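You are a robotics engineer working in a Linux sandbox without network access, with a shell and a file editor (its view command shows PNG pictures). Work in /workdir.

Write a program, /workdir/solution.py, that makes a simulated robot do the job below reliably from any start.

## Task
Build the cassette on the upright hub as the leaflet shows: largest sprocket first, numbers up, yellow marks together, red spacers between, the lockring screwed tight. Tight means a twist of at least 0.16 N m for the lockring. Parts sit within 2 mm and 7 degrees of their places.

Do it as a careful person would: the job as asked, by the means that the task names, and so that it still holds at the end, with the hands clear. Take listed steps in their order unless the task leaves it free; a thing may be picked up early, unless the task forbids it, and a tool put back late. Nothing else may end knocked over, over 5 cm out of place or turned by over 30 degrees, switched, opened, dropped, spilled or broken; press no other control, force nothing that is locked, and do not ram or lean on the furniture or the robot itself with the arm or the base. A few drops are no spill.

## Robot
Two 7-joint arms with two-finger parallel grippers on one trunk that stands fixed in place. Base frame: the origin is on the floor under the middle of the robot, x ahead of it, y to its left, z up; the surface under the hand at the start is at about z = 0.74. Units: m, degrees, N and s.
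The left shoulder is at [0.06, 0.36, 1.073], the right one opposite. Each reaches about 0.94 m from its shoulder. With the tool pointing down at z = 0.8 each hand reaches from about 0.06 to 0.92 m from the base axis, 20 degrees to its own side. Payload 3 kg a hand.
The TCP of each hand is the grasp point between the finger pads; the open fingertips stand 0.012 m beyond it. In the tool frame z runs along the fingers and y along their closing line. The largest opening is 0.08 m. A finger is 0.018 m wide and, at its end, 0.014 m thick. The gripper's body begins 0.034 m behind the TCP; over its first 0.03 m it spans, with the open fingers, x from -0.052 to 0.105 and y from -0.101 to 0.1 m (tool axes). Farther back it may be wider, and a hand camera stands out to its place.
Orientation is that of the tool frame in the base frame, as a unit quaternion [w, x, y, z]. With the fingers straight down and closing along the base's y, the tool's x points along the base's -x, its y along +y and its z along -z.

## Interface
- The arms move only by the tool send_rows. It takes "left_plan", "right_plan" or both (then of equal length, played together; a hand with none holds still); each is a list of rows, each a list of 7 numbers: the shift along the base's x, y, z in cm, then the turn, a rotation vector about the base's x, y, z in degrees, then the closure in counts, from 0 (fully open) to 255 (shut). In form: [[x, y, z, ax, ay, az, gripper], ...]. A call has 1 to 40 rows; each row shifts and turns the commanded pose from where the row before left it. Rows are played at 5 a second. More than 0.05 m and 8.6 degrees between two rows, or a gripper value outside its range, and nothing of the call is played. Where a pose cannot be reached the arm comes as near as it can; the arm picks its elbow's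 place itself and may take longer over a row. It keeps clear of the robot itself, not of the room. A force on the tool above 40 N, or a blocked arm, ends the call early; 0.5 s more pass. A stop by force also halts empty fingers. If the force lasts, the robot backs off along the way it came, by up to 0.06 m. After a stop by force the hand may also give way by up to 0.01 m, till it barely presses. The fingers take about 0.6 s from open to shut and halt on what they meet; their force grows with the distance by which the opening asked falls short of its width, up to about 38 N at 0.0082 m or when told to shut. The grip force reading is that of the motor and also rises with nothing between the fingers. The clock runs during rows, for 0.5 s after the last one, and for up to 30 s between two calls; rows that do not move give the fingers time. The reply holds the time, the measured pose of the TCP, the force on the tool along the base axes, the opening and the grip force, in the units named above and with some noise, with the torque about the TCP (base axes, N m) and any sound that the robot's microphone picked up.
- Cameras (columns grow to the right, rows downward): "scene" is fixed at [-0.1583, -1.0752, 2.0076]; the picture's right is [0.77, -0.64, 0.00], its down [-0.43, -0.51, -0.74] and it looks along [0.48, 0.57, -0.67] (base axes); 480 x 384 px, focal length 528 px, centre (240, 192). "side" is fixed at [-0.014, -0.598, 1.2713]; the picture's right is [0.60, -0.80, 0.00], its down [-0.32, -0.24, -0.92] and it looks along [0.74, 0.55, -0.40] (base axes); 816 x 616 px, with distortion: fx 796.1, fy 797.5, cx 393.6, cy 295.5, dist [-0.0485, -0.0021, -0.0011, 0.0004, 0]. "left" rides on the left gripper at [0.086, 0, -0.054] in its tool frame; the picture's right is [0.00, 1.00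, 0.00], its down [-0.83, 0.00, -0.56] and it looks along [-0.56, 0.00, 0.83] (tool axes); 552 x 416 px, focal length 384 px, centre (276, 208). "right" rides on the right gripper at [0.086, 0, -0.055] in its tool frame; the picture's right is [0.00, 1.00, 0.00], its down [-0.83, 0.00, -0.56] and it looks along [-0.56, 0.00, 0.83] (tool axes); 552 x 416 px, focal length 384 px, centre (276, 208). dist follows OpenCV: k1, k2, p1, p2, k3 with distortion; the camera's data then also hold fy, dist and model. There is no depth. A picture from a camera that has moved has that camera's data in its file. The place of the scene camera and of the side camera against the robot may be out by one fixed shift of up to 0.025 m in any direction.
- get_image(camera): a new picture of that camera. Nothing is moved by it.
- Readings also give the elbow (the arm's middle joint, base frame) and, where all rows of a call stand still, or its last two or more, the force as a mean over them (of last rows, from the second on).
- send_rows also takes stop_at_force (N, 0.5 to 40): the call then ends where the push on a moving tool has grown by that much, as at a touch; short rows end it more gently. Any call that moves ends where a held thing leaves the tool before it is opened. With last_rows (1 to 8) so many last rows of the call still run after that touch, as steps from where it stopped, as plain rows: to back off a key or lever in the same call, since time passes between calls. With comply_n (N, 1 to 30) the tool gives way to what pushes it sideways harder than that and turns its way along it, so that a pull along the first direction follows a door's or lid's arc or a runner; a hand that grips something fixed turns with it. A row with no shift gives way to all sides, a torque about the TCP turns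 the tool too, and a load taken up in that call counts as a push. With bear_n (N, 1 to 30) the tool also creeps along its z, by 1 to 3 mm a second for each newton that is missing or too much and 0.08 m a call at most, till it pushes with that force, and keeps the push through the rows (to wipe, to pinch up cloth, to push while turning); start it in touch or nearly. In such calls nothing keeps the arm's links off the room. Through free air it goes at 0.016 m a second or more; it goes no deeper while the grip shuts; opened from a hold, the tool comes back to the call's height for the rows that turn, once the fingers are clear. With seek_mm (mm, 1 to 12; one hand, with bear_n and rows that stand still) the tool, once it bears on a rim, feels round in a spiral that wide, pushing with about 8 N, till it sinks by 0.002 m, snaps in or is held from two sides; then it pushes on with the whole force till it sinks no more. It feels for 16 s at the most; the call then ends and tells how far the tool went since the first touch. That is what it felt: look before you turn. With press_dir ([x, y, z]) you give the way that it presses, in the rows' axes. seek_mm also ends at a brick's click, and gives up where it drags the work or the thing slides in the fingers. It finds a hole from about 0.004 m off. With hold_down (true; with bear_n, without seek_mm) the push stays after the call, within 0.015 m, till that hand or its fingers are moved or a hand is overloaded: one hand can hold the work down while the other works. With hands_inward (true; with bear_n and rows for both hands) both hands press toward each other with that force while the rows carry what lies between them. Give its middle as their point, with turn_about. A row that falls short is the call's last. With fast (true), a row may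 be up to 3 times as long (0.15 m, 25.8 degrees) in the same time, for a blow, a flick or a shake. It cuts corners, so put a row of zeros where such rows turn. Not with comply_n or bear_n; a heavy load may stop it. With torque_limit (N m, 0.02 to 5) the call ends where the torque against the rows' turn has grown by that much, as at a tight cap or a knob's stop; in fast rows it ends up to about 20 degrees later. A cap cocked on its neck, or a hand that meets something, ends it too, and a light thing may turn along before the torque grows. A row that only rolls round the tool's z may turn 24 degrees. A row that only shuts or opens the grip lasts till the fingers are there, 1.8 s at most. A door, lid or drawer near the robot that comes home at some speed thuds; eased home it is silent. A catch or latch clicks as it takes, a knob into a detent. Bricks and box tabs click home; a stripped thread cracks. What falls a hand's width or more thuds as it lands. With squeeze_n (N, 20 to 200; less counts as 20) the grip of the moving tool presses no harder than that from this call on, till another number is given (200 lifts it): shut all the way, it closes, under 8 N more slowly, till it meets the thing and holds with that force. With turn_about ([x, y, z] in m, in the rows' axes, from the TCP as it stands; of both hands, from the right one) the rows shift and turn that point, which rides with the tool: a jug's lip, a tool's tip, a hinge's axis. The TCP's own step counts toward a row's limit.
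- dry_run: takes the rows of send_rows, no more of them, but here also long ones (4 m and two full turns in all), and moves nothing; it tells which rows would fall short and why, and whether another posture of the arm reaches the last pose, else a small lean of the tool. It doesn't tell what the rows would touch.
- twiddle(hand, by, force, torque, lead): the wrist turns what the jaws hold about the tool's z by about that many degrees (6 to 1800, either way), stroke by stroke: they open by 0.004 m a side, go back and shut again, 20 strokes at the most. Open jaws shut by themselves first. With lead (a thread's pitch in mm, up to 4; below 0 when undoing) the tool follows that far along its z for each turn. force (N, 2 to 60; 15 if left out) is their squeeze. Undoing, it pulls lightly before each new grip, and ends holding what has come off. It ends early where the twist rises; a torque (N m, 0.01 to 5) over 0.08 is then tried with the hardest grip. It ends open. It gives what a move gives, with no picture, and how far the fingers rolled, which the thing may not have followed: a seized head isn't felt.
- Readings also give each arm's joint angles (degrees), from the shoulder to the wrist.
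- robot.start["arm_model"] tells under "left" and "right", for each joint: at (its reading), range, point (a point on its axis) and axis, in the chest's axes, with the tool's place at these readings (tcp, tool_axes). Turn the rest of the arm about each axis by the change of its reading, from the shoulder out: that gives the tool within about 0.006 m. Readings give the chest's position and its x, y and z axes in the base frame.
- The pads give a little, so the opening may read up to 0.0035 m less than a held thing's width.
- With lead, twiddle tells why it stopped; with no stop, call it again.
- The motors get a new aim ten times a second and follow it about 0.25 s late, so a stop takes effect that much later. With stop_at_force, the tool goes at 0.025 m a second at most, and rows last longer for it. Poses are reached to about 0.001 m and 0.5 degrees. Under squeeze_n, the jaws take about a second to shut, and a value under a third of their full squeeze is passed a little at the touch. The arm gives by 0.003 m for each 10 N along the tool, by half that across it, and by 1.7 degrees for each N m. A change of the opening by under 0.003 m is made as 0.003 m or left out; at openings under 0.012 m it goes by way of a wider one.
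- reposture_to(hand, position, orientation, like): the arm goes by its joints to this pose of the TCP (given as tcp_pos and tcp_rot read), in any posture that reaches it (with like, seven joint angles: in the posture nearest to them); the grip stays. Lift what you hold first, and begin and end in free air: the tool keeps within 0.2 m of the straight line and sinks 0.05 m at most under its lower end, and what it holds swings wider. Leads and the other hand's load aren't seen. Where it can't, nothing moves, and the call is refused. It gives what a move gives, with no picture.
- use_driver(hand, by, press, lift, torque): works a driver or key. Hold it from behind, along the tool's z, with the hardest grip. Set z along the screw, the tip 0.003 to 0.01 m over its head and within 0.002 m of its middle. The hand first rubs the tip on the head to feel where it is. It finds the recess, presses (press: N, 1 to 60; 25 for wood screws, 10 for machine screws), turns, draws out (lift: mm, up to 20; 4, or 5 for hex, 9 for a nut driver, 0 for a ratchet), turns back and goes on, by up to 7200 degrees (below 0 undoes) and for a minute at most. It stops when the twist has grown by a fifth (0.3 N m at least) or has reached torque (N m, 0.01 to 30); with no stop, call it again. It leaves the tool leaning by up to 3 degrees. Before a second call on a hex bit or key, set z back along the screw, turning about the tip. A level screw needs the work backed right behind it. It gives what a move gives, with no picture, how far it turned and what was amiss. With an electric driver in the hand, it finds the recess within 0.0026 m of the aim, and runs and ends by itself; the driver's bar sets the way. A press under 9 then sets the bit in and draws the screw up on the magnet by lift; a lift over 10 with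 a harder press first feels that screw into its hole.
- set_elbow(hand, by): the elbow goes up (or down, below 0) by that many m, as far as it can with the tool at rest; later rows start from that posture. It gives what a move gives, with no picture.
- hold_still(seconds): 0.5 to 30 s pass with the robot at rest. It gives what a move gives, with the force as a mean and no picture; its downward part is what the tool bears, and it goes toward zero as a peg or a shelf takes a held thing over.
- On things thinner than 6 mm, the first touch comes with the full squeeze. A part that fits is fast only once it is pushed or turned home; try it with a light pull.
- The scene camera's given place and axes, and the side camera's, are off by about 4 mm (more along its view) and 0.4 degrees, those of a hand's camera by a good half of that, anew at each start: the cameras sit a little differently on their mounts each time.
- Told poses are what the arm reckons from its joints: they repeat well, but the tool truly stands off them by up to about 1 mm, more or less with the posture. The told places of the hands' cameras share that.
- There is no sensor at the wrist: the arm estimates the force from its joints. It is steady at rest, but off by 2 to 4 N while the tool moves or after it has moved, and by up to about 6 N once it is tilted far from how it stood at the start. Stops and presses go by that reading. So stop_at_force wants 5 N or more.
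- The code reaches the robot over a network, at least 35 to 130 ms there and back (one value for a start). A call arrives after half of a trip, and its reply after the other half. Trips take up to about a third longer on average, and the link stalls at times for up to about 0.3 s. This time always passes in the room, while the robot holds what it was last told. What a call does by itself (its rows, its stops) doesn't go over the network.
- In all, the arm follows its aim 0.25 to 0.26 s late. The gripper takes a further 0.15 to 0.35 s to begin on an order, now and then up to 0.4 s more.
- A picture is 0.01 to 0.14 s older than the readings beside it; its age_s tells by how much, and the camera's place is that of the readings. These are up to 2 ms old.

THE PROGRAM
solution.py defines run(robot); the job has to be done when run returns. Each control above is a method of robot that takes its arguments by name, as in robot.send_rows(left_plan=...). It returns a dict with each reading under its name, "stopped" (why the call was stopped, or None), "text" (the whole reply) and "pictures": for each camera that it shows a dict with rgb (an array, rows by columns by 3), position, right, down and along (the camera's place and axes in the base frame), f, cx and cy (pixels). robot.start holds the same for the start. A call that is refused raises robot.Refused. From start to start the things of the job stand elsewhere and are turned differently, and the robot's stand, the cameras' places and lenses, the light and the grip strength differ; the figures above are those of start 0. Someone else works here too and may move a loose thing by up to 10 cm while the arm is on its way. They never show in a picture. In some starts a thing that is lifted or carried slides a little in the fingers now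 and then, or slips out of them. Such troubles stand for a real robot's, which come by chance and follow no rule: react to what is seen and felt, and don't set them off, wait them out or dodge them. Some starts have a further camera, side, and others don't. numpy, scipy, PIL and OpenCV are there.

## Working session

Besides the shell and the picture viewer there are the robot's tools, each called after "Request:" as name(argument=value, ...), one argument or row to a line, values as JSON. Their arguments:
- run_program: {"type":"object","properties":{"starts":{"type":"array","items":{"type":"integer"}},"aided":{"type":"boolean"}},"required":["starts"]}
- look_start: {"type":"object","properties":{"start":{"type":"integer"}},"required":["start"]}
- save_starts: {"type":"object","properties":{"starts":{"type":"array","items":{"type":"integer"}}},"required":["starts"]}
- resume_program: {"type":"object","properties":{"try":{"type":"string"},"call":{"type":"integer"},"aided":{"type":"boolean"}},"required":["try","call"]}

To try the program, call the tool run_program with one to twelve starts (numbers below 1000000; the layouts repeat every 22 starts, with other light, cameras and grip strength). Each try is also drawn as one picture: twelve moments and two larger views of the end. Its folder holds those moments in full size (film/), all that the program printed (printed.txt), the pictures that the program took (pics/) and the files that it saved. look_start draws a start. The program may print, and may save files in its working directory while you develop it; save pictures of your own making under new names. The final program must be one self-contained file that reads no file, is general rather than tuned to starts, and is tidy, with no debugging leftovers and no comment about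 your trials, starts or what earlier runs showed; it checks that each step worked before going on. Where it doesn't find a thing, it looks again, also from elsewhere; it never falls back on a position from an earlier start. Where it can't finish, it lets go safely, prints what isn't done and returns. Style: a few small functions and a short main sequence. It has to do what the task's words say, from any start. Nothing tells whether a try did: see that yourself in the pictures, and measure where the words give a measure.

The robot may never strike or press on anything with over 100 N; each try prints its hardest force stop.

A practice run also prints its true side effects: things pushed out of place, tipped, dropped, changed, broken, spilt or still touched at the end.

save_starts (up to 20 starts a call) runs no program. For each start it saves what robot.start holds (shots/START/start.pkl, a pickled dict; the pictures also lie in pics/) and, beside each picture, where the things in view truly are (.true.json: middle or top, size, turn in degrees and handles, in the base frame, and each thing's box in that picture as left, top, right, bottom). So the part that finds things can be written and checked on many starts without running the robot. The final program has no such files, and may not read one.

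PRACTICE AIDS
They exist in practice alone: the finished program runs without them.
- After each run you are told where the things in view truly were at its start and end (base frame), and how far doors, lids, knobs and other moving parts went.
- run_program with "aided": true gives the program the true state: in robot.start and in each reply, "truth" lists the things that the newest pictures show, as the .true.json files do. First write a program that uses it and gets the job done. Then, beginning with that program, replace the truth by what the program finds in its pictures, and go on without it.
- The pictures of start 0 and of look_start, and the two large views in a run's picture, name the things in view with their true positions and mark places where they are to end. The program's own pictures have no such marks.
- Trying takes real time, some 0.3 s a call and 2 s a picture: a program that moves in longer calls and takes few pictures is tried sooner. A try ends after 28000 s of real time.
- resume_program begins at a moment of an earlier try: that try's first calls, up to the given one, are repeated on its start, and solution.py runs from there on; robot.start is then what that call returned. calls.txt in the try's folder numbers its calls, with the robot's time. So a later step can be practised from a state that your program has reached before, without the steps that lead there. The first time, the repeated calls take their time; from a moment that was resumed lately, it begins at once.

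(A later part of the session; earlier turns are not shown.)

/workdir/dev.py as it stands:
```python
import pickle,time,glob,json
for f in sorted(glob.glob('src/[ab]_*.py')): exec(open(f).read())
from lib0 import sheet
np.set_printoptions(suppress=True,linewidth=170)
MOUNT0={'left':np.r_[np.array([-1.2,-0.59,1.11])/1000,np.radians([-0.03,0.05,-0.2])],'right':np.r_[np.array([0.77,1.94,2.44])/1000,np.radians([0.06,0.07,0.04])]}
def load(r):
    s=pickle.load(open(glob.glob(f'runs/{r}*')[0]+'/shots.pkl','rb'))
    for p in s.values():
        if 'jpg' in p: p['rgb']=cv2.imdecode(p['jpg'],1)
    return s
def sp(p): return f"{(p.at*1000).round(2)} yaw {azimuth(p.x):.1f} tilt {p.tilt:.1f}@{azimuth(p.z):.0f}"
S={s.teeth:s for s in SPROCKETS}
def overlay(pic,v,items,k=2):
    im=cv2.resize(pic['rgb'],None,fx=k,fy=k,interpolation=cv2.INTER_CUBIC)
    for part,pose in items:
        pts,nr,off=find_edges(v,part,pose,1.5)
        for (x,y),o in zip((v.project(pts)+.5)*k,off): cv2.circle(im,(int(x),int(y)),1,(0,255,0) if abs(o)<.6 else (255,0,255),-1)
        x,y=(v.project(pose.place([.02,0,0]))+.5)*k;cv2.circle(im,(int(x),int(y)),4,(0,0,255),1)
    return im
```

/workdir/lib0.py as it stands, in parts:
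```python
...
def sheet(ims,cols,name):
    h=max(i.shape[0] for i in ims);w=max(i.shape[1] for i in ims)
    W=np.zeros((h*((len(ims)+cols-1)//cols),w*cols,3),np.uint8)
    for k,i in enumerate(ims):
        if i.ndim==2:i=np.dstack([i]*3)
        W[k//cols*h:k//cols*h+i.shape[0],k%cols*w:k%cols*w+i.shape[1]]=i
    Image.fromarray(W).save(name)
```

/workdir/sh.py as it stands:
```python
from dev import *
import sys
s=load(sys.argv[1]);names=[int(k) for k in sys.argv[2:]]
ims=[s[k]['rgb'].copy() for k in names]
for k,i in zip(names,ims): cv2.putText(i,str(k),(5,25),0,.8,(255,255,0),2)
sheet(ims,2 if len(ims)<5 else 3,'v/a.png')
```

Request:
run_program(
  starts=[11,13,14,15,16,17,18,19,20,21],
)

```text
start 11: the program ran to its end; ended at 1323 s after 774 calls; force stops 0; side effects: none; picture: runs/030_start11/film.png
truly, at the start (base frame, m): cassette sprocket middle [0.846, 0.373, 0.775], turned -67.0 degrees; cassette sprocket middle [0.85, 0.213, 0.775], turned -67.0 degrees; cassette sprocket middle [0.721, 0.398, 0.775], turned -88.0 degrees; cassette sprocket middle [0.723, 0.292, 0.775], turned -104.0 degrees; cassette sprocket middle [0.726, 0.18, 0.775], turned -120.0 degrees; spacer ring middle [0.623, 0.39, 0.775], turned -89.0 degrees; spacer ring middle [0.625, 0.315, 0.775], turned -89.0 degrees; spacer ring middle [0.626, 0.24, 0.775], turned -89.0 degrees; spacer ring middle [0.628, 0.165, 0.775], turned -89.0 degrees; cassette sprocket middle [0.867, -0.188, 0.775], turned -99.0 degrees; cassette sprocket middle [0.865, -0.348, 0.775], turned -97.0 degrees; cassette sprocket middle [0.736, -0.196, 0.775], turned -123.0 degrees; cassette sprocket middle [0.74, -0.336, 0.775], turned -122.0 degrees; spacer ring middle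 [0.644, -0.153, 0.775], turned -91.0 degrees; spacer ring middle [0.643, -0.228, 0.775], turned -91.0 degrees; spacer ring middle [0.642, -0.303, 0.775], turned -91.0 degrees
truly, at the end (base frame, m): cassette sprocket middle [0.768, -0.015, 0.865], turned -89.0 degrees; cassette sprocket middle [0.768, -0.015, 0.878], turned -90.0 degrees; cassette sprocket middle [0.768, -0.015, 0.899], turned -90.0 degrees; cassette sprocket middle [0.768, -0.015, 0.886], turned -90.0 degrees; cassette sprocket middle [0.768, -0.015, 0.894], turned -89.0 degrees; spacer ring middle [0.768, -0.015, 0.88], turned -90.0 degrees; spacer ring middle [0.768, -0.015, 0.871], turned -89.0 degrees; spacer ring middle [0.768, -0.015, 0.876], turned -90.0 degrees; spacer ring middle [0.768, -0.015, 0.867], turned -90.0 degrees; cassette sprocket middle [0.768, -0.015, 0.874], turned -89.0 degrees; cassette sprocket middle [0.768, -0.015, 0.869], turned -89.0 degrees; cassette sprocket middle [0.768, -0.015, 0.882], turned -91.0 degrees; cassette sprocket middle [0.768, -0.015, 0.89], turned -91.0 degrees; spacer ring middle [0.768, -0.015, 0.884], turned -90.0 degrees; spacer ring middle [0.768, -0.015, 0.888], turned -90.0 degrees; spacer ring middle [0.768, -0.015, 0.892], turned -90.0 degrees

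start 13: the program ran to its end; ended at 1314 s after 772 calls; force stops 0; side effects: none; picture: runs/030_start13/film.png
truly, at the start (base frame, m): cassette sprocket middle [0.857, 0.369, 0.775], turned -69.0 degrees; cassette sprocket middle [0.857, 0.209, 0.775], turned -68.0 degrees; cassette sprocket middle [0.732, 0.397, 0.775], turned -89.0 degrees; cassette sprocket middle [0.732, 0.291, 0.775], turned -105.0 degrees; cassette sprocket middle [0.732, 0.179, 0.775], turned -121.0 degrees; spacer ring middle [0.634, 0.392, 0.775], turned -90.0 degrees; spacer ring middle [0.634, 0.317, 0.775], turned -90.0 degrees; spacer ring middle [0.634, 0.242, 0.775], turned -90.0 degrees; spacer ring middle [0.634, 0.167, 0.775], turned -90.0 degrees; cassette sprocket middle [0.829, -0.192, 0.775], turned -97.0 degrees; cassette sprocket middle [0.833, -0.352, 0.775], turned -95.0 degrees; cassette sprocket middle [0.699, -0.205, 0.775], turned -121.0 degrees; cassette sprocket middle [0.707, -0.345, 0.775], turned -120.0 degrees; spacer ring middle [0.606, -0.164, 0.775], turned -89.0 degrees; spacer ring middle [0.607, -0.239, 0.775], turned -89.0 degrees; spacer ring middle [0.609, -0.314, 0.775], turned -89.0 degrees
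truly, at the end (base frame, m): cassette sprocket middle [0.768, -0.015, 0.865], turned -91.0 degrees; cassette sprocket middle [0.768, -0.015, 0.878], turned -91.0 degrees; cassette sprocket middle [0.768, -0.015, 0.899], turned -90.0 degrees; cassette sprocket middle [0.768, -0.015, 0.886], turned -89.0 degrees; cassette sprocket middle [0.768, -0.015, 0.894], turned -91.0 degrees; spacer ring middle [0.768, -0.015, 0.88], turned -90.0 degrees; spacer ring middle [0.768, -0.015, 0.871], turned -91.0 degrees; spacer ring middle [0.768, -0.015, 0.867], turned -90.0 degrees; spacer ring middle [0.768, -0.015, 0.876], turned -90.0 degrees; cassette sprocket middle [0.769, -0.015, 0.874], turned -90.0 degrees; cassette sprocket middle [0.768, -0.015, 0.869], turned -90.0 degrees; cassette sprocket middle [0.768, -0.015, 0.882], turned -90.0 degrees; cassette sprocket middle [0.768, -0.015, 0.89], turned -90.0 degrees; spacer ring middle [0.768, -0.015, 0.888], turned -89.0 degrees; spacer ring middle [0.768, -0.015, 0.884], turned -89.0 degrees; spacer ring middle [0.768, -0.015, 0.892], turned -90.0 degrees

start 14: the program ran to its end; ended at 648 s after 368 calls; force stops 0; side effects: none; picture: runs/030_start14/film.png
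truly, at the start (base frame, m): cassette sprocket middle [0.83, 0.384, 0.775], turned -64.0 degrees; cassette sprocket middle [0.844, 0.225, 0.775], turned -63.0 degrees; cassette sprocket middle [0.703, 0.401, 0.775], turned -84.0 degrees; cassette sprocket middle [0.712, 0.296, 0.775], turned -100.0 degrees; cassette sprocket middle [0.722, 0.184, 0.775], turned -116.0 degrees; spacer ring middle [0.605, 0.387, 0.775], turned -85.0 degrees; spacer ring middle [0.612, 0.312, 0.775], turned -85.0 degrees; spacer ring middle [0.619, 0.238, 0.775], turned -85.0 degrees; spacer ring middle [0.625, 0.163, 0.775], turned -85.0 degrees; cassette sprocket middle [0.859, -0.196, 0.775], turned -101.0 degrees; cassette sprocket middle [0.851, -0.356, 0.775], turned -99.0 degrees; cassette sprocket middle [0.728, -0.199, 0.775], turned -125.0 degrees; cassette sprocket middle [0.727, -0.339, 0.775], turned -124.0 degrees; spacer ring middle [0.638, -0.152, 0.775], turned -93.0 degrees; spacer ring middle [0.634, -0.227, 0.775], turned -93.0 degrees; spacer ring middle [0.631, -0.302, 0.775], turned -93.0 degrees
truly, at the end (base frame, m): cassette sprocket middle [0.768, -0.015, 0.865], turned -90.0 degrees; cassette sprocket middle [0.843, 0.225, 0.775], turned -63.0 degrees; cassette sprocket middle [0.703, 0.401, 0.775], turned -84.0 degrees; cassette sprocket middle [0.712, 0.296, 0.775], turned -100.0 degrees; cassette sprocket middle [0.722, 0.184, 0.775], turned -116.0 degrees; spacer ring middle [0.605, 0.387, 0.775], turned -85.0 degrees; spacer ring middle [0.768, -0.015, 0.867], turned -91.0 degrees; spacer ring middle [0.619, 0.238, 0.775], turned -85.0 degrees; spacer ring middle [0.625, 0.163, 0.775], turned -85.0 degrees; cassette sprocket middle [0.859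, -0.196, 0.775], turned -101.0 degrees; cassette sprocket middle [0.544, -0.288, 0.742], turned -1.0 degrees; cassette sprocket middle [0.745, -0.217, 0.77], turned -153.0 degrees; cassette sprocket middle [0.727, -0.339, 0.775], turned -124.0 degrees; spacer ring middle [0.638, -0.152, 0.775], turned -93.0 degrees; spacer ring middle [0.616, -0.237, 0.766], turned -87.0 degrees; spacer ring middle [0.611, -0.284, 0.765], turned -38.0 degrees
Trying again: stopped in row 12 (right hand): the held thing left the tool; the commanded pose is now the measured one
Trying again: the right hand fell short
Trying again: sprocket 26 was not found
Trying again: the right hand fell short
Stopped: the right hand fell short. Not done: sprocket 26, spacer, sprocket 24, spacer, sprocket 22, spacer, sprocket 20, spacer, sprocket 18, spacer, sprocket 16, spacer, sprocket 14, spacer, sprocket 12, tight lockring.

start 15: the program ran to its end; ended at 1093 s after 789 calls; force stops 0; side effects: none; picture: runs/030_start15/film.png
truly, at the start (base frame, m): cassette sprocket middle [0.819, 0.371, 0.775], turned -67.0 degrees; cassette sprocket middle [0.825, 0.211, 0.775], turned -66.0 degrees; cassette sprocket middle [0.693, 0.394, 0.775], turned -87.0 degrees; cassette sprocket middle [0.697, 0.288, 0.775], turned -103.0 degrees; cassette sprocket middle [0.701, 0.176, 0.775], turned -119.0 degrees; spacer ring middle [0.596, 0.385, 0.775], turned -88.0 degrees; spacer ring middle [0.598, 0.31, 0.775], turned -88.0 degrees; spacer ring middle [0.601, 0.235, 0.775], turned -88.0 degrees; spacer ring middle [0.604, 0.16, 0.775], turned -88.0 degrees; cassette sprocket middle [0.869, -0.189, 0.775], turned -99.0 degrees; cassette sprocket middle [0.868, -0.349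, 0.775], turned -97.0 degrees; cassette sprocket middle [0.738, -0.198, 0.775], turned -122.0 degrees; cassette sprocket middle [0.743, -0.338, 0.775], turned -122.0 degrees; spacer ring middle [0.647, -0.155, 0.775], turned -91.0 degrees; spacer ring middle [0.646, -0.23, 0.775], turned -91.0 degrees; spacer ring middle [0.645, -0.305, 0.775], turned -91.0 degrees
truly, at the end (base frame, m): cassette sprocket middle [0.768, 0.035, 0.865], turned -90.0 degrees; cassette sprocket middle [0.769, 0.035, 0.878], turned -90.0 degrees; cassette sprocket middle [0.693, 0.392, 0.775], turned -87.0 degrees; cassette sprocket middle [0.707, 0.335, 0.764], turned -105.0 degrees; cassette sprocket middle [0.701, 0.174, 0.775], turned -119.0 degrees; spacer ring middle [0.595, 0.384, 0.775], turned -88.0 degrees; spacer ring middle [0.768, 0.035, 0.884], turned -90.0 degrees; spacer ring middle [0.601, 0.233, 0.775], turned -88.0 degrees; spacer ring middle [0.604, 0.158, 0.775], turned -88.0 degrees; cassette sprocket middle [0.768, 0.035, 0.874], turned -89.0 degrees; cassette sprocket middle [0.768, 0.035, 0.869], turned -90.0 degrees; cassette sprocket middle [0.768, 0.035, 0.882], turned -89.0 degrees; cassette sprocket middle [0.743, -0.338, 0.775], turned -122.0 degrees; spacer ring middle [0.768, 0.035, 0.871], turned -91.0 degrees; spacer ring middle [0.768, 0.035, 0.876], turned -91.0 degrees; spacer ring middle [0.768, 0.035, 0.88], turned -91.0 degrees
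Trying again: stopped in row 3 (left hand): the held thing left the tool; the commanded pose is now the measured one
Trying again: sprocket 18 did not come with the hand
Trying again: sprocket 18 is not where it was
Trying again: sprocket 18 did not come with the hand
Stopped: sprocket 18 is not where it was. Not done: sprocket 18, spacer, sprocket 16, spacer, sprocket 14, spacer, sprocket 12, tight lockring.

start 16: the program ran to its end; ended at 844 s after 486 calls; force stops 0; side effects: none; picture: runs/030_start16/film.png
truly, at the start (base frame, m): cassette sprocket middle [0.87, 0.392, 0.775], turned -69.0 degrees; cassette sprocket middle [0.868, 0.232, 0.775], turned -69.0 degrees; cassette sprocket middle [0.746, 0.422, 0.775], turned -90.0 degrees; cassette sprocket middle [0.744, 0.316, 0.775], turned -106.0 degrees; cassette sprocket middle [0.743, 0.204, 0.775], turned -122.0 degrees; spacer ring middle [0.648, 0.418, 0.775], turned -91.0 degrees; spacer ring middle [0.647, 0.343, 0.775], turned -91.0 degrees; spacer ring middle [0.646, 0.268, 0.775], turned -91.0 degrees; spacer ring middle [0.644, 0.193, 0.775], turned -91.0 degrees; cassette sprocket middle [0.825, -0.228, 0.775], turned -90.0 degrees; cassette sprocket middle [0.849, -0.386, 0.775], turned -88.0 degrees; cassette sprocket middle [0.697, -0.257, 0.775], turned -113.0 degrees; cassette sprocket middle [0.724, -0.395, 0.775], turned -113.0 degrees; spacer ring middle [0.6, -0.229, 0.775], turned -81.0 degrees; spacer ring middle [0.611, -0.303, 0.775], turned -81.0 degrees; spacer ring middle [0.622, -0.377, 0.775], turned -81.0 degrees
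truly, at the end (base frame, m): cassette sprocket middle [0.768, -0.015, 0.865], turned -90.0 degrees; cassette sprocket middle [0.868, 0.232, 0.775], turned -69.0 degrees; cassette sprocket middle [0.746, 0.422, 0.775], turned -90.0 degrees; cassette sprocket middle [0.744, 0.316, 0.775], turned -106.0 degrees; cassette sprocket middle [0.743, 0.204, 0.775], turned -122.0 degrees; spacer ring middle [0.648, 0.418, 0.775], turned -91.0 degrees; spacer ring middle [0.768, -0.015, 0.867], turned -75.0 degrees; spacer ring middle [0.646, 0.268, 0.775], turned -91.0 degrees; spacer ring middle [0.768, -0.015, 0.871], turned -90.0 degrees; cassette sprocket middle [0.766, -0.016, 0.897], turned -80.0 degrees; cassette sprocket middle [0.768, -0.015, 0.869], turned -90.0 degrees; cassette sprocket middle [0.697, -0.257, 0.775], turned -113.0 degrees; cassette sprocket middle [0.724, -0.395, 0.775], turned -113.0 degrees; spacer ring middle [0.6, -0.229, 0.775], turned -81.0 degrees; spacer ring middle [0.611, -0.303, 0.775], turned -81.0 degrees; spacer ring middle [0.622, -0.377, 0.775], turned -81.0 degrees
Trying again: sprocket 24 does not lie on its seat
Trying again: sprocket 24 was not found
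Trying again: sprocket 24 was not found
Trying again: sprocket 24 was not found
Stopped: sprocket 24 was not found. Not done: sprocket 24, spacer, sprocket 22, spacer, sprocket 20, spacer, sprocket 18, spacer, sprocket 16, spacer, sprocket 14, spacer, sprocket 12, tight lockring.

start 17: the program ran to its end; ended at 1363 s after 801 calls; force stops 0; side effects: none; picture: runs/030_start17/film.png
truly, at the start (base frame, m): cassette sprocket middle [0.846, 0.386, 0.775], turned -74.0 degrees; cassette sprocket middle [0.831, 0.227, 0.775], turned -74.0 degrees; cassette sprocket middle [0.725, 0.426, 0.775], turned -95.0 degrees; cassette sprocket middle [0.714, 0.321, 0.775], turned -111.0 degrees; cassette sprocket middle [0.703, 0.209, 0.775], turned -127.0 degrees; spacer ring middle [0.627, 0.43, 0.775], turned -96.0 degrees; spacer ring middle [0.619, 0.356, 0.775], turned -96.0 degrees; spacer ring middle [0.612, 0.281, 0.775], turned -96.0 degrees; spacer ring middle [0.605, 0.206, 0.775], turned -96.0 degrees; cassette sprocket middle [0.864, -0.239, 0.775], turned -102.0 degrees; cassette sprocket middle [0.853, -0.398, 0.775], turned -100.0 degrees; cassette sprocket middle [0.733, -0.24, 0.775], turned -126.0 degrees; cassette sprocket middle [0.729, -0.38, 0.775], turned -125.0 degrees; spacer ring middle [0.644, -0.191, 0.775], turned -94.0 degrees; spacer ring middle [0.639, -0.266, 0.775], turned -94.0 degrees; spacer ring middle [0.634, -0.341, 0.775], turned -94.0 degrees
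truly, at the end (base frame, m): cassette sprocket middle [0.768, -0.015, 0.865], turned -89.0 degrees; cassette sprocket middle [0.768, -0.015, 0.878], turned -90.0 degrees; cassette sprocket middle [0.768, -0.015, 0.899], turned -91.0 degrees; cassette sprocket middle [0.768, -0.015, 0.886], turned -89.0 degrees; cassette sprocket middle [0.768, -0.015, 0.894], turned -90.0 degrees; spacer ring middle [0.768, -0.015, 0.876], turned -90.0 degrees; spacer ring middle [0.768, -0.015, 0.88], turned -90.0 degrees; spacer ring middle [0.768, -0.015, 0.871], turned -90.0 degrees; spacer ring middle [0.768, -0.015, 0.867], turned -90.0 degrees; cassette sprocket middle [0.768, -0.015, 0.874], turned -90.0 degrees; cassette sprocket middle [0.768, -0.015, 0.869], turned -90.0 degrees; cassette sprocket middle [0.768, -0.015, 0.882], turned -90.0 degrees; cassette sprocket middle [0.768, -0.015, 0.89], turned -91.0 degrees; spacer ring middle [0.768, -0.015, 0.892], turned -96.0 degrees; spacer ring middle [0.768, -0.015, 0.888], turned -92.0 degrees; spacer ring middle [0.768, -0.015, 0.897], turned -92.0 degrees

start 18: the program ran to its end; ended at 1509 s after 862 calls; force stops 0; side effects: none; picture: runs/030_start18/film.png
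truly, at the start (base frame, m): cassette sprocket middle [0.854, 0.335, 0.775], turned -76.0 degrees; cassette sprocket middle [0.833, 0.177, 0.775], turned -76.0 degrees; cassette sprocket middle [0.734, 0.38, 0.775], turned -97.0 degrees; cassette sprocket middle [0.72, 0.275, 0.775], turned -113.0 degrees; cassette sprocket middle [0.705, 0.164, 0.775], turned -129.0 degrees; spacer ring middle [0.637, 0.388, 0.775], turned -98.0 degrees; spacer ring middle [0.626, 0.313, 0.775], turned -98.0 degrees; spacer ring middle [0.616, 0.239, 0.775], turned -98.0 degrees; spacer ring middle [0.606, 0.165, 0.775], turned -98.0 degrees; cassette sprocket middle [0.866, -0.244, 0.775], turned -104.0 degrees; cassette sprocket middle [0.85, -0.404, 0.775], turned -102.0 degrees; cassette sprocket middle [0.734, -0.242, 0.775], turned -127.0 degrees; cassette sprocket middle [0.727, -0.381, 0.775], turned -127.0 degrees; spacer ring middle [0.647, -0.19, 0.775], turned -96.0 degrees; spacer ring middle [0.64, -0.265, 0.775], turned -96.0 degrees; spacer ring middle [0.632, -0.339, 0.775], turned -96.0 degrees
truly, at the end (base frame, m): cassette sprocket middle [0.768, -0.015, 0.865], turned -90.0 degrees; cassette sprocket middle [0.768, -0.015, 0.878], turned -91.0 degrees; cassette sprocket middle [0.768, -0.015, 0.899], turned -90.0 degrees; cassette sprocket middle [0.768, -0.015, 0.886], turned -91.0 degrees; cassette sprocket middle [0.768, -0.015, 0.894], turned -90.0 degrees; spacer ring middle [0.768, -0.015, 0.867], turned -67.0 degrees; spacer ring middle [0.768, -0.015, 0.876], turned -91.0 degrees; spacer ring middle [0.768, -0.015, 0.871], turned -87.0 degrees; spacer ring middle [0.768, -0.015, 0.88], turned -92.0 degrees; cassette sprocket middle [0.768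, -0.015, 0.874], turned -90.0 degrees; cassette sprocket middle [0.768, -0.015, 0.869], turned -90.0 degrees; cassette sprocket middle [0.768, -0.015, 0.882], turned -90.0 degrees; cassette sprocket middle [0.768, -0.015, 0.89], turned -90.0 degrees; spacer ring middle [0.768, -0.015, 0.888], turned -95.0 degrees; spacer ring middle [0.768, -0.015, 0.884], turned -94.0 degrees; spacer ring middle [0.768, -0.015, 0.892], turned -90.0 degrees
Trying again: the right hand fell short

start 19: the program ran to its end; ended at 1383 s after 817 calls; force stops 0; side effects: none; picture: runs/030_start19/film.png
truly, at the start (base frame, m): cassette sprocket middle [0.85, 0.35, 0.775], turned -75.0 degrees; cassette sprocket middle [0.831, 0.191, 0.775], turned -75.0 degrees; cassette sprocket middle [0.729, 0.392, 0.775], turned -96.0 degrees; cassette sprocket middle [0.717, 0.287, 0.775], turned -112.0 degrees; cassette sprocket middle [0.703, 0.176, 0.775], turned -128.0 degrees; spacer ring middle [0.631, 0.399, 0.775], turned -97.0 degrees; spacer ring middle [0.622, 0.324, 0.775], turned -97.0 degrees; spacer ring middle [0.614, 0.25, 0.775], turned -97.0 degrees; spacer ring middle [0.605, 0.175, 0.775], turned -97.0 degrees; cassette sprocket middle [0.86, -0.231, 0.775], turned -107.0 degrees; cassette sprocket middle [0.837, -0.389, 0.775], turned -105.0 degrees; cassette sprocket middle [0.729, -0.221, 0.775], turned -130.0 degrees; cassette sprocket middle [0.715, -0.36, 0.775], turned -130.0 degrees; spacer ring middle [0.645, -0.165, 0.775], turned -98.0 degrees; spacer ring middle [0.633, -0.24, 0.775], turned -98.0 degrees; spacer ring middle [0.622, -0.314, 0.775], turned -98.0 degrees
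truly, at the end (base frame, m): cassette sprocket middle [0.768, -0.015, 0.865], turned -89.0 degrees; cassette sprocket middle [0.768, -0.015, 0.878], turned -91.0 degrees; cassette sprocket middle [0.768, -0.015, 0.899], turned -91.0 degrees; cassette sprocket middle [0.768, -0.015, 0.886], turned -91.0 degrees; cassette sprocket middle [0.768, -0.015, 0.894], turned -91.0 degrees; spacer ring middle [0.768, -0.015, 0.88], turned -93.0 degrees; spacer ring middle [0.768, -0.015, 0.871], turned -90.0 degrees; spacer ring middle [0.768, -0.015, 0.867], turned -90.0 degrees; spacer ring middle [0.768, -0.015, 0.876], turned -90.0 degrees; cassette sprocket middle [0.768, -0.015, 0.874], turned -91.0 degrees; cassette sprocket middle [0.768, -0.015, 0.869], turned -90.0 degrees; cassette sprocket middle [0.768, -0.015, 0.882], turned -90.0 degrees; cassette sprocket middle [0.768, -0.015, 0.89], turned -90.0 degrees; spacer ring middle [0.768, -0.015, 0.884], turned -91.0 degrees; spacer ring middle [0.768, -0.015, 0.888], turned -90.0 degrees; spacer ring middle [0.768, -0.015, 0.897], turned -91.0 degrees

start 20: the program ran to its end; ended at 1504 s after 873 calls; force stops 0; side effects: none; picture: runs/030_start20/film.png
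truly, at the start (base frame, m): cassette sprocket middle [0.829, 0.367, 0.775], turned -69.0 degrees; cassette sprocket middle [0.827, 0.207, 0.775], turned -69.0 degrees; cassette sprocket middle [0.704, 0.397, 0.775], turned -90.0 degrees; cassette sprocket middle [0.703, 0.291, 0.775], turned -106.0 degrees; cassette sprocket middle [0.702, 0.179, 0.775], turned -122.0 degrees; spacer ring middle [0.606, 0.393, 0.775], turned -91.0 degrees; spacer ring middle [0.605, 0.318, 0.775], turned -91.0 degrees; spacer ring middle [0.604, 0.243, 0.775], turned -91.0 degrees; spacer ring middle [0.603, 0.168, 0.775], turned -91.0 degrees; cassette sprocket middle [0.855, -0.24, 0.775], turned -96.0 degrees; cassette sprocket middle [0.861, -0.4, 0.775], turned -94.0 degrees; cassette sprocket middle [0.724, -0.255, 0.775], turned -120.0 degrees; cassette sprocket middle [0.735, -0.394, 0.775], turned -120.0 degrees; spacer ring middle [0.631, -0.215, 0.775], turned -88.0 degrees; spacer ring middle [0.634, -0.29, 0.775], turned -88.0 degrees; spacer ring middle [0.636, -0.365, 0.775], turned -88.0 degrees
truly, at the end (base frame, m): cassette sprocket middle [0.768, -0.015, 0.865], turned -90.0 degrees; cassette sprocket middle [0.768, -0.015, 0.878], turned -91.0 degrees; cassette sprocket middle [0.768, -0.015, 0.899], turned -90.0 degrees; cassette sprocket middle [0.768, -0.015, 0.886], turned -90.0 degrees; cassette sprocket middle [0.768, -0.015, 0.894], turned -90.0 degrees; spacer ring middle [0.768, -0.015, 0.871], turned -66.0 degrees; spacer ring middle [0.768, -0.015, 0.876], turned -90.0 degrees; spacer ring middle [0.768, -0.015, 0.867], turned -88.0 degrees; spacer ring middle [0.768, -0.015, 0.88], turned -89.0 degrees; cassette sprocket middle [0.768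, -0.015, 0.874], turned -90.0 degrees; cassette sprocket middle [0.768, -0.015, 0.869], turned -89.0 degrees; cassette sprocket middle [0.768, -0.015, 0.882], turned -89.0 degrees; cassette sprocket middle [0.768, -0.015, 0.89], turned -90.0 degrees; spacer ring middle [0.768, -0.015, 0.884], turned -112.0 degrees; spacer ring middle [0.768, -0.015, 0.888], turned -90.0 degrees; spacer ring middle [0.768, -0.015, 0.892], turned -90.0 degrees
Trying again: stopped in row 14 (right hand): the held thing left the tool; the commanded pose is now the measured one
Trying again: spacer is out of reach

start 21: the program ran to its end; ended at 1345 s after 794 calls; force stops 0; side effects: none; picture: runs/030_start21/film.png
truly, at the start (base frame, m): cassette sprocket middle [0.827, 0.398, 0.775], turned -59.0 degrees; cassette sprocket middle [0.853, 0.24, 0.775], turned -59.0 degrees; cassette sprocket middle [0.699, 0.405, 0.775], turned -79.0 degrees; cassette sprocket middle [0.716, 0.3, 0.775], turned -95.0 degrees; cassette sprocket middle [0.735, 0.19, 0.775], turned -112.0 degrees; spacer ring middle [0.603, 0.383, 0.775], turned -80.0 degrees; spacer ring middle [0.615, 0.309, 0.775], turned -80.0 degrees; spacer ring middle [0.628, 0.235, 0.775], turned -80.0 degrees; spacer ring middle [0.64, 0.161, 0.775], turned -80.0 degrees; cassette sprocket middle [0.855, -0.199, 0.775], turned -104.0 degrees; cassette sprocket middle [0.838, -0.358, 0.775], turned -103.0 degrees; cassette sprocket middle [0.724, -0.195, 0.775], turned -128.0 degrees; cassette sprocket middle [0.714, -0.334, 0.775], turned -128.0 degrees; spacer ring middle [0.637, -0.142, 0.775], turned -96.0 degrees; spacer ring middle [0.629, -0.217, 0.775], turned -96.0 degrees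; spacer ring middle [0.621, -0.291, 0.775], turned -96.0 degrees
truly, at the end (base frame, m): cassette sprocket middle [0.768, -0.015, 0.865], turned -90.0 degrees; cassette sprocket middle [0.768, -0.015, 0.878], turned -91.0 degrees; cassette sprocket middle [0.768, -0.015, 0.899], turned -91.0 degrees; cassette sprocket middle [0.768, -0.015, 0.886], turned -90.0 degrees; cassette sprocket middle [0.768, -0.015, 0.894], turned -91.0 degrees; spacer ring middle [0.768, -0.015, 0.88], turned -91.0 degrees; spacer ring middle [0.768, -0.015, 0.871], turned -89.0 degrees; spacer ring middle [0.768, -0.015, 0.876], turned -90.0 degrees; spacer ring middle [0.768, -0.015, 0.867], turned -89.0 degrees; cassette sprocket middle [0.768, -0.015, 0.874], turned -90.0 degrees; cassette sprocket middle [0.768, -0.015, 0.869], turned -90.0 degrees; cassette sprocket middle [0.768, -0.015, 0.882], turned -89.0 degrees; cassette sprocket middle [0.768, -0.015, 0.89], turned -89.0 degrees; spacer ring middle [0.768, -0.015, 0.892], turned -92.0 degrees; spacer ring middle [0.768, -0.015, 0.884], turned -92.0 degrees; spacer ring middle [0.768, -0.015, 0.897], turned -89.0 degrees
```

```bash
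cd /workdir; for k in 14 15 16 18 20; do d=runs/030_start$k; echo == $d; grep -E -B9 -A4 -m2 "SETBACK" $d/log.txt | cut -c1-210 | head -34; done; for k in 11 13 17 18 19 20 21; do tail -3 runs/030_start$k/log.txt | cut -c1-120|head -2; done
```

```text
== runs/030_start14
[45]  sight rel [-0.04 -0.15  4.16] yaw -0.1 tilt 1.9 132 0.54 axle [0.16 0.02 0.05] moved [-0.97  0.03  1.14]
[46]  sight rel [-0.2   0.51  0.35] yaw -0.2 tilt 1.4 -29 0.54 axle [ 0.03 -0.11  0.03] moved [ 0.99  0.05 -0.81]
  reached [ 0.5   0.16 -4.65] release -0.0288
[47]SEAT spacer [-1.15 -0.23 -2.36] yaw 0.9 tilt 7.7 -62 0.92
===== sprocket 26 right
[48]inspect sprocket 26 [ 850.57 -354.66  775.7 ] yaw 170.9 tilt 0.1@86 1.0
[49]inspect sprocket 26 [ 856.96 -355.57  774.53] yaw 172.1 tilt 24.7@-8 1.0
  width 0.0009
   right t=332.4 [ 650.3 -250.3 1080. ] F[-1.5, -2.2, 0.8] w0.0   stopped in row 12 (right hand): the held thing left the tool
SETBACK stopped in row 12 (right hand): the held thing left the tool; the commanded pose is now the measured one
[50][51][52][53][54][55][56][57][58][59]survey missing ['sprocket 26', 'spacer', 'sprocket 20']
  spacer [ 638.51 -151.24  778.41] yaw -0.0 tilt 1.9@-171
  sprocket 20 [ 744.42 -216.61  770.98] yaw 113.7 tilt 26.3@-47
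  spacer [620.03 237.9  778.35] yaw -0.0 tilt 0.4@-136
--
  spacer [606.31 388.06 776.1 ] yaw 0.0 tilt 1.0@-112
  spacer [ 626.77 -375.88  776.12] yaw 0.0 tilt 0.7@93
  spacer [ 610.74 -233.36  758.21] yaw -10.4 tilt 49.4@-154
  spacer [ 609.93 -291.32  758.73] yaw 13.0 tilt 51.0@144
  sprocket 26 [ 545.53 -288.08  744.43] yaw -90.6 tilt 10.1@-179
[60]SEAT sprocket 26 [-3.65 -0.2   4.02] yaw -7.2 tilt 8.4 -176 0.48
===== sprocket 26 right
[61]inspect sprocket 26 [ 543.84 -287.57  743.12] yaw -90.6 tilt 10.1@-179 0.8594
   right t=410.9 [ 602.6 -286.7  803.9] F[0.4, 0.8, 1.0] w0.0281   2, 7 at its end (1 is at the shoulder); short by 0.005 m and 7.0 degrees) right 
SETBACK the right hand fell short
[62][63]   right t=414.4 [ 601.6 -288.5  972.6] F[0.4, 1.9, 0.2] w0.0281   2, 7 at its end (1 is at the shoulder); short by 0.003 m and 7.0 degrees) right 
[64][65][66][67][68][69][70][71]survey missing ['sprocket 26', 'spacer', 'sprocket 20']
  sprocket 20 [ 744.53 -216.72  771.24] yaw 113.7 tilt 26.6@-48
  spacer [607.3  387.63 778.12] yaw -0.0 tilt 1.1@-165
== runs/030_start15
[89]  sight rel [-0.36 -1.54  5.68] yaw -0.0 tilt 0.1 103 0.52 axle [-0.47 -0.21  0.02] moved [ 0.75  0.93 -0.64]
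[90]  sight rel [-0.13  0.02  2.37] yaw -0.0 tilt 1.2 -90 0.52 axle [-0.28 -0.7   0.05] moved [-0.42  0.52  0.22]
  reached [-0.02 -0.19 -5.  ] release -0.014
[91]SEAT spacer [-0.96  0.29 -1.5 ] yaw -0.5 tilt 1.7 -165 1.0
===== sprocket 18 left
grip sprocket 18 side 6 lean 0.0
[92]take sprocket 18 [697.03 286.83 775.69] yaw 167.3 tilt 0.4@-149 1.0
  miss [ 0.67 -0.23  0.31] gripped 0.038
   left t=761.1 [697.6 286.2 794.1] F[0.5, 0.7, 0.8] w0.0   stopped in row 3 (left hand): the held thing left the tool
SETBACK stopped in row 3 (left hand): the held thing left the tool; the commanded pose is now the measured one
[93][94][95][96][97][98][99][100][101][102]survey missing ['sprocket 18']
  sprocket 18 [ 806.96 -428.68  771.33] yaw -1.1 tilt 78.0@-91
  lockring [636.64 -43.59 748.28] yaw -0.0 tilt 2.5@-95
  sprocket 18 [708.38 334.34 765.63] yaw 165.9 tilt 19.4@84
[103]SEAT sprocket 18 [-2.48  1.39  5.48] yaw -6.9 tilt 11.5 167 0.51
===== sprocket 18 right
grip sprocket 18 side 26 lean 6.0
[104]take sprocket 18 [ 790.94 -437.56  770.88] yaw -0.0 tilt 100.0@-90 0.5617
  miss [ 0.08  0.43 -0.63] gripped 0.0
  width 0.0
SETBACK sprocket 18 did not come with the hand
[105][106][107][108][109][110][111][112][113][114]survey missing ['sprocket 18']
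  lockring [636.59 -43.83 748.33] yaw -0.0 tilt 2.2@-106
  sprocket 18 [ 773.03 -430.51  762.17] yaw -4.4 tilt 78.0@-91
  sprocket 18 [708.2  334.33 765.32] yaw 165.9 tilt 19.5@84
== runs/030_start16
[67]SEAT sprocket 24 [-0.58 -0.93 13.57] yaw -7.6 tilt 9.5 -152 0.22
   right t=532.3 [768.  -15.2 914. ] F[0.1, -0.5, 1.2] w0.0372   stopped in row 12 (right hand): FORCE
  pressed 27.6434
[68]SEAT sprocket 24 [ 0.3  -3.07 15.99] yaw 4.7 tilt 13.3 -139 0.25
   right t=546.5 [768.1 -15.4 913.9] F[1.2, -0.4, 1.2] w0.0372   stopped in row 11 (right hand): FORCE
  pressed 27.5434
[69]SEAT sprocket 24 [ 0.94 -1.83 15.33] yaw 5.9 tilt 11.0 -143 0.26
   right t=560.3 [767.9 -15.6 913.7] F[0.6, -1.5, 1.9] w0.0371   stopped in row 12 (right hand): FORCE
  pressed 27.3434
SETBACK sprocket 24 does not lie on its seat
[70][71][72][73][74][75][76][77][78][79]survey missing ['sprocket 24']
  lockring [624.9  -20.31 748.29] yaw -0.0 tilt 2.6@-123
[80]SEAT sprocket 24 [-0.47 -0.5  14.46] yaw -5.8 tilt 12.3 -174 0.24
SETBACK sprocket 24 was not found
[81][82][83][84][85][86][87][88][89][90]survey missing ['sprocket 24']
  lockring [624.96 -20.12 748.29] yaw -0.0 tilt 2.5@-115
[91]SEAT sprocket 24 [-1.17 -0.49 12.94] yaw -5.7 tilt 10.3 -175 0.2
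SETBACK sprocket 24 was not found
== runs/030_start18
  width 0.069
[107]  sight rel [-1.06  1.53  4.6 ] yaw -0.4 tilt 0.7 -53 0.89 axle [0.34 0.27 0.04] moved [ 0.08 -1.25 -0.75]
[108]  sight rel [-0.05 -0.09  1.4 ] yaw 0.1 tilt 0.3 27 0.87 axle [0.15 0.18 0.03] moved [-0.   0.3  0.1]
   MISS right [ 0.39 -0.07  3.4 ] 0.1775 [768.2 -15.  908. ]
   right t=901.6 [768.  -14.9 905.3] F[-1.2, -0.4, 3.0] w0.0688 SEEK [-0.0001, 0.0, -0.003] stopped in row 5 (right hand): it sank and bears again, or is held from two sides
  reached [-0.18 -0.01 -5.3 ] release -0.0108
   MISS right [0.   0.   5.54] 0.1621 [768.  -14.9 905.3]
   MISS right [ 0.   -0.1   5.54] 0.1146 [768.  -15.  905.3]
   MISS right [ 0.4  0.2 -5.6] 0.0 [768.4 -14.8 949.7]
SETBACK the right hand fell short
[109][110][111][112][113][114][115][116][117][118]survey missing ['sprocket 16']
  lockring [644.59  30.73 748.27] yaw -0.1 tilt 2.8@-111
[119]SEAT sprocket 16 [ 0.95 -0.08  7.18] yaw -1.0 tilt 14.7 1 0.86
[120]SEAT sprocket 16 [ 0.88 -0.04  6.97] yaw -1.0 tilt 15.0 2 0.87
== runs/030_start20
   right t=774.7 [768.  -14.6 896.2] F[0.8, -0.1, 2.0] w0.0376   stopped in row 21 (right hand): FORCE
  pressed 0.8261
[92]SEAT sprocket 20 [0.15 0.06 0.35] yaw 1.0 tilt 0.5 -34 0.91
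===== spacer right
grip spacer side 0 lean 0.0
[93]take spacer [ 631.89 -214.9   778.08] yaw -175.4 tilt 0.8@-165 0.7167
  miss [-0.19  0.8   0.12] gripped 0.0403
  width 0.0403
   right t=803.3 [768.2 -14.  916.7] F[-0.2, 0.6, -0.2] w0.0   stopped in row 14 (right hand): the held thing left the tool
SETBACK stopped in row 14 (right hand): the held thing left the tool; the commanded pose is now the measured one
[94][95][96][97][98][99][100][101][102][103]survey missing ['spacer']
  lockring [604.2  -14.46 748.38] yaw -0.0 tilt 2.7@-101
  spacer [ 636.86 -363.68  778.31] yaw -0.0 tilt 0.7@104
  spacer [ 634.04 -289.17  777.94] yaw -0.0 tilt 0.8@44
--
[107]take sprocket 18 [702.45 290.22 775.55] yaw 164.4 tilt 0.0@146 1.0
  miss [-0.39 -0.18 -0.3 ] gripped 0.0772
  width 0.0772
[108]  sight rel [-0.25  0.08  6.1 ] yaw -0.3 tilt 0.5 -164 0.83 axle [0.29 0.21 0.06] moved [-0.7  -0.91  0.55]
[109]  sight rel [ 0.59 -0.45  0.59] yaw 0.2 tilt 0.3 123 0.85 axle [ 0.27 -0.01  0.05] moved [ 0.43  0.79 -0.1 ]
[110]  sight rel [-0.21 -0.11  1.64] yaw 0.2 tilt 0.4 -80 0.83 axle [-0.12  0.11  0.07] moved [ 0.26 -0.07  0.07]
  reached [-0.16 -0.34 -6.26] release -0.0142
[111]SEAT sprocket 18 [0.04 0.16 0.15] yaw 0.0 tilt 0.5 -24 0.88
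===== spacer left
SETBACK spacer is out of reach
[112][113][114][115][116][117][118][119][120][121]survey missing []
  lockring [603.17 -11.2  748.43] yaw -0.0 tilt 0.9@-166
[122]SEAT spacer [-2.46  3.99  0.  ] yaw 0.5 tilt 10.4 137 0.03
===== spacer right
TW 0.0024 [-1.17  0.52  2.2 ] the twist at the wrist rose to the torque asked for
[126]SEAT lockring [-0.48  0.08 -0.18] yaw 0.4 tilt 1.9 98 0.92
TW 0.0024 [ 0.27 -0.68  2.3 ] the twist at the wrist rose to the torque asked for
[125]SEAT lockring [-0.42  0.05 -0.06] yaw 0.2 tilt 0.6 112 0.95
TW 0.0024 [ 0.84 -0.04  2.5 ] the twist at the wrist rose to the torque asked for
[131]SEAT lockring [-0.71 -0.02 -0.61] yaw -0.2 tilt 0.6 -153 0.93
TW 0.0024 [ 0.56 -0.77  2.5 ] the twist at the wrist rose to the torque asked for
[147]SEAT lockring [-0.09 -0.19  0.78] yaw -0.0 tilt 0.9 -151 0.93
TW 0.0024 [-0.46  0.4   1.6 ] the twist at the wrist rose to the torque asked for
[136]SEAT lockring [-0.5  -0.14 -0.17] yaw -0.2 tilt 0.7 -138 0.93
TW 0.0024 [-0.38  0.26  2.9 ] the twist at the wrist rose to the torque asked for
[153]SEAT lockring [-0.32  0.03  0.45] yaw 0.0 tilt 0.8 151 0.93
TW 0.0024 [ 0.89 -0.41  1.1 ] the twist at the wrist rose to the torque asked for
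[134]SEAT lockring [-0.66 -0.15 -0.54] yaw 0.1 tilt 0.5 141 0.98
```

```bash
cd /workdir && grep -A16 "===== sprocket 24" runs/030_start16/log.txt | cut -c1-200 | head -18; python sh.py 030_start16 63 64 65 66 67 70 | tail -1
```

```text
===== sprocket 24 right
[61]inspect sprocket 24 [ 824.35 -228.29  775.35] yaw -179.7 tilt 0.2@175 1.0
[62]inspect sprocket 24 [ 831.83 -228.04  774.04] yaw -178.4 tilt 26.5@2 0.9966
  width 0.0014
[63][64]  sight rel [ 0.15  1.06 12.74] yaw -0.6 tilt 0.3 120 0.8 axle [-0.08  0.21  0.01] moved [ 0.2  -1.28  0.83]
[65]  sight rel [-0.36 -0.43  0.91] yaw -0.0 tilt 0.3 64 0.84 axle [-0.09  0.22  0.01] moved [-0.59  0.07 -0.24]
   MISS right [1.13 0.4  4.54] 0.7788 [719.7 -15.2 899.1]
   right t=487.1 [718.3 -21.9 891.9] F[-1.1, 1.2, 7.2] w0.0021 SEEK [-0.0014, -0.0067, -0.0074] 
  reached [ 0.59  2.93 -6.56] release -0.012
   MISS right [-1.45 -0.15 -3.9 ] 1.3504 [657.1 -26.7 879.6]
[66]SEAT sprocket 24 [-0.79 -0.92 15.18] yaw -7.1 tilt 12.9 -158 0.26
   right t=516.7 [768.  -15.2 913.8] F[0.8, -0.5, 0.7] w0.0372   stopped in row 12 (right hand): FORCE
  pressed 27.4434
[67]SEAT sprocket 24 [-0.58 -0.93 13.57] yaw -7.6 tilt 9.5 -152 0.22
   right t=532.3 [768.  -15.2 914. ] F[0.1, -0.5, 1.2] w0.0372   stopped in row 12 (right hand): FORCE
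  pressed 27.6434
[68]SEAT sprocket 24 [ 0.3  -3.07 15.99] yaw 4.7 tilt 13.3 -139 0.25
```

View /workdir/v/a.png

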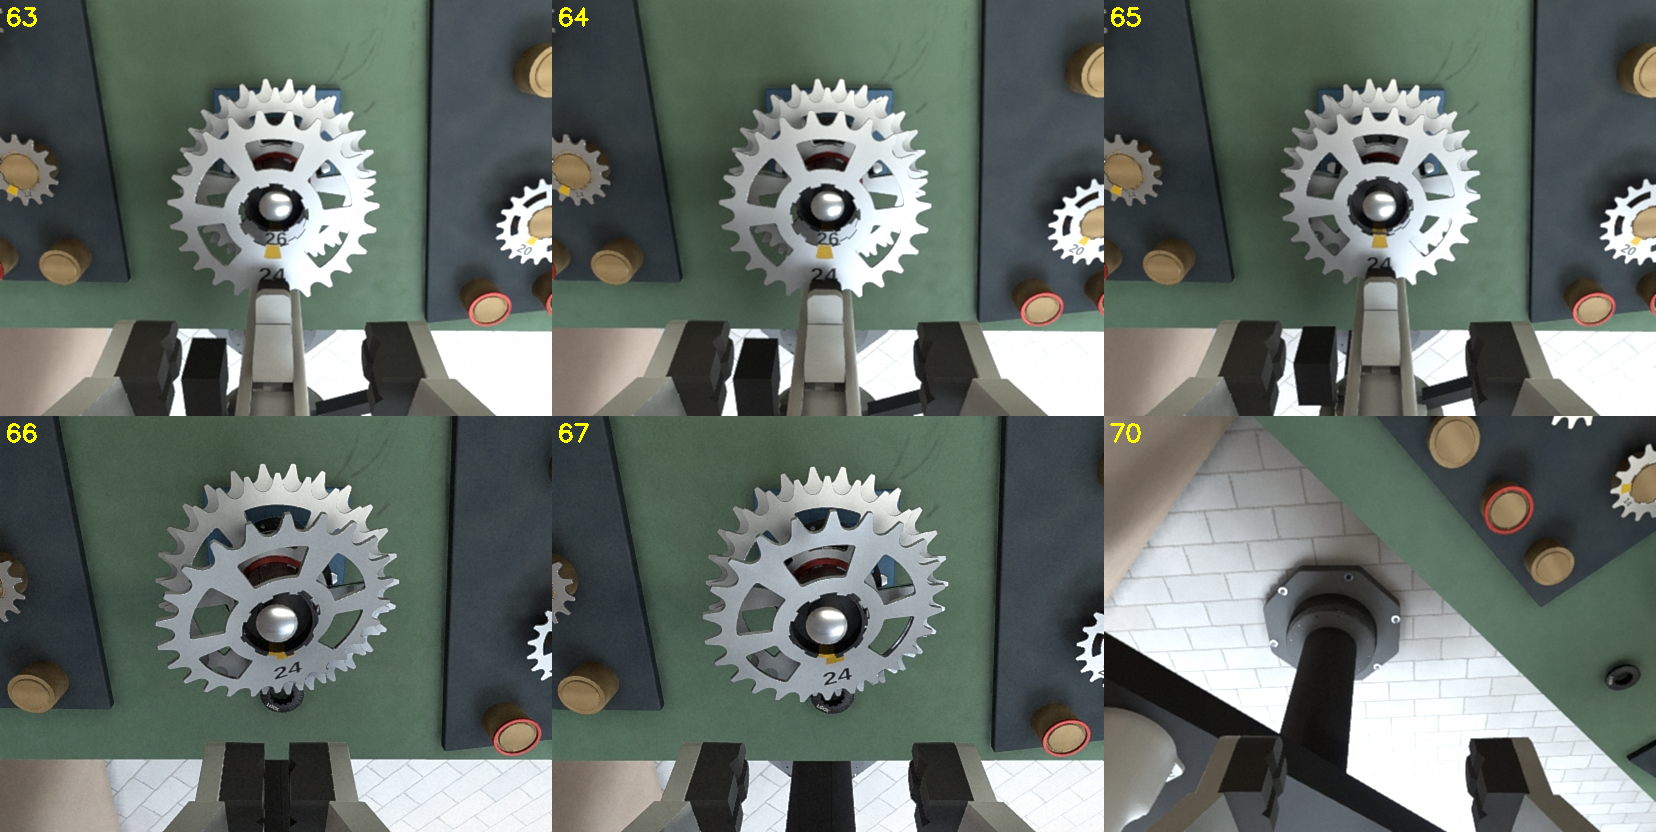

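```bash
cd /workdir && python - <<'E'
import cv2,numpy as np
from dev import *
s=load('030_start14')
a=cv2.imread('runs/030_start14/film/'+sorted(__import__('os').listdir('runs/030_start14/film'))[-1])[:,:,::-1]
print(a.shape)
a=cv2.resize(a,(552,416))
s15=load('030_start15')
sheet([a,s[56]['rgb'],s[57]['rgb'],s[61]['rgb'],s15[92]['rgb'],s15[96]['rgb']],3,'v/a.png')
E
```

```text
(400, 640, 3)
```

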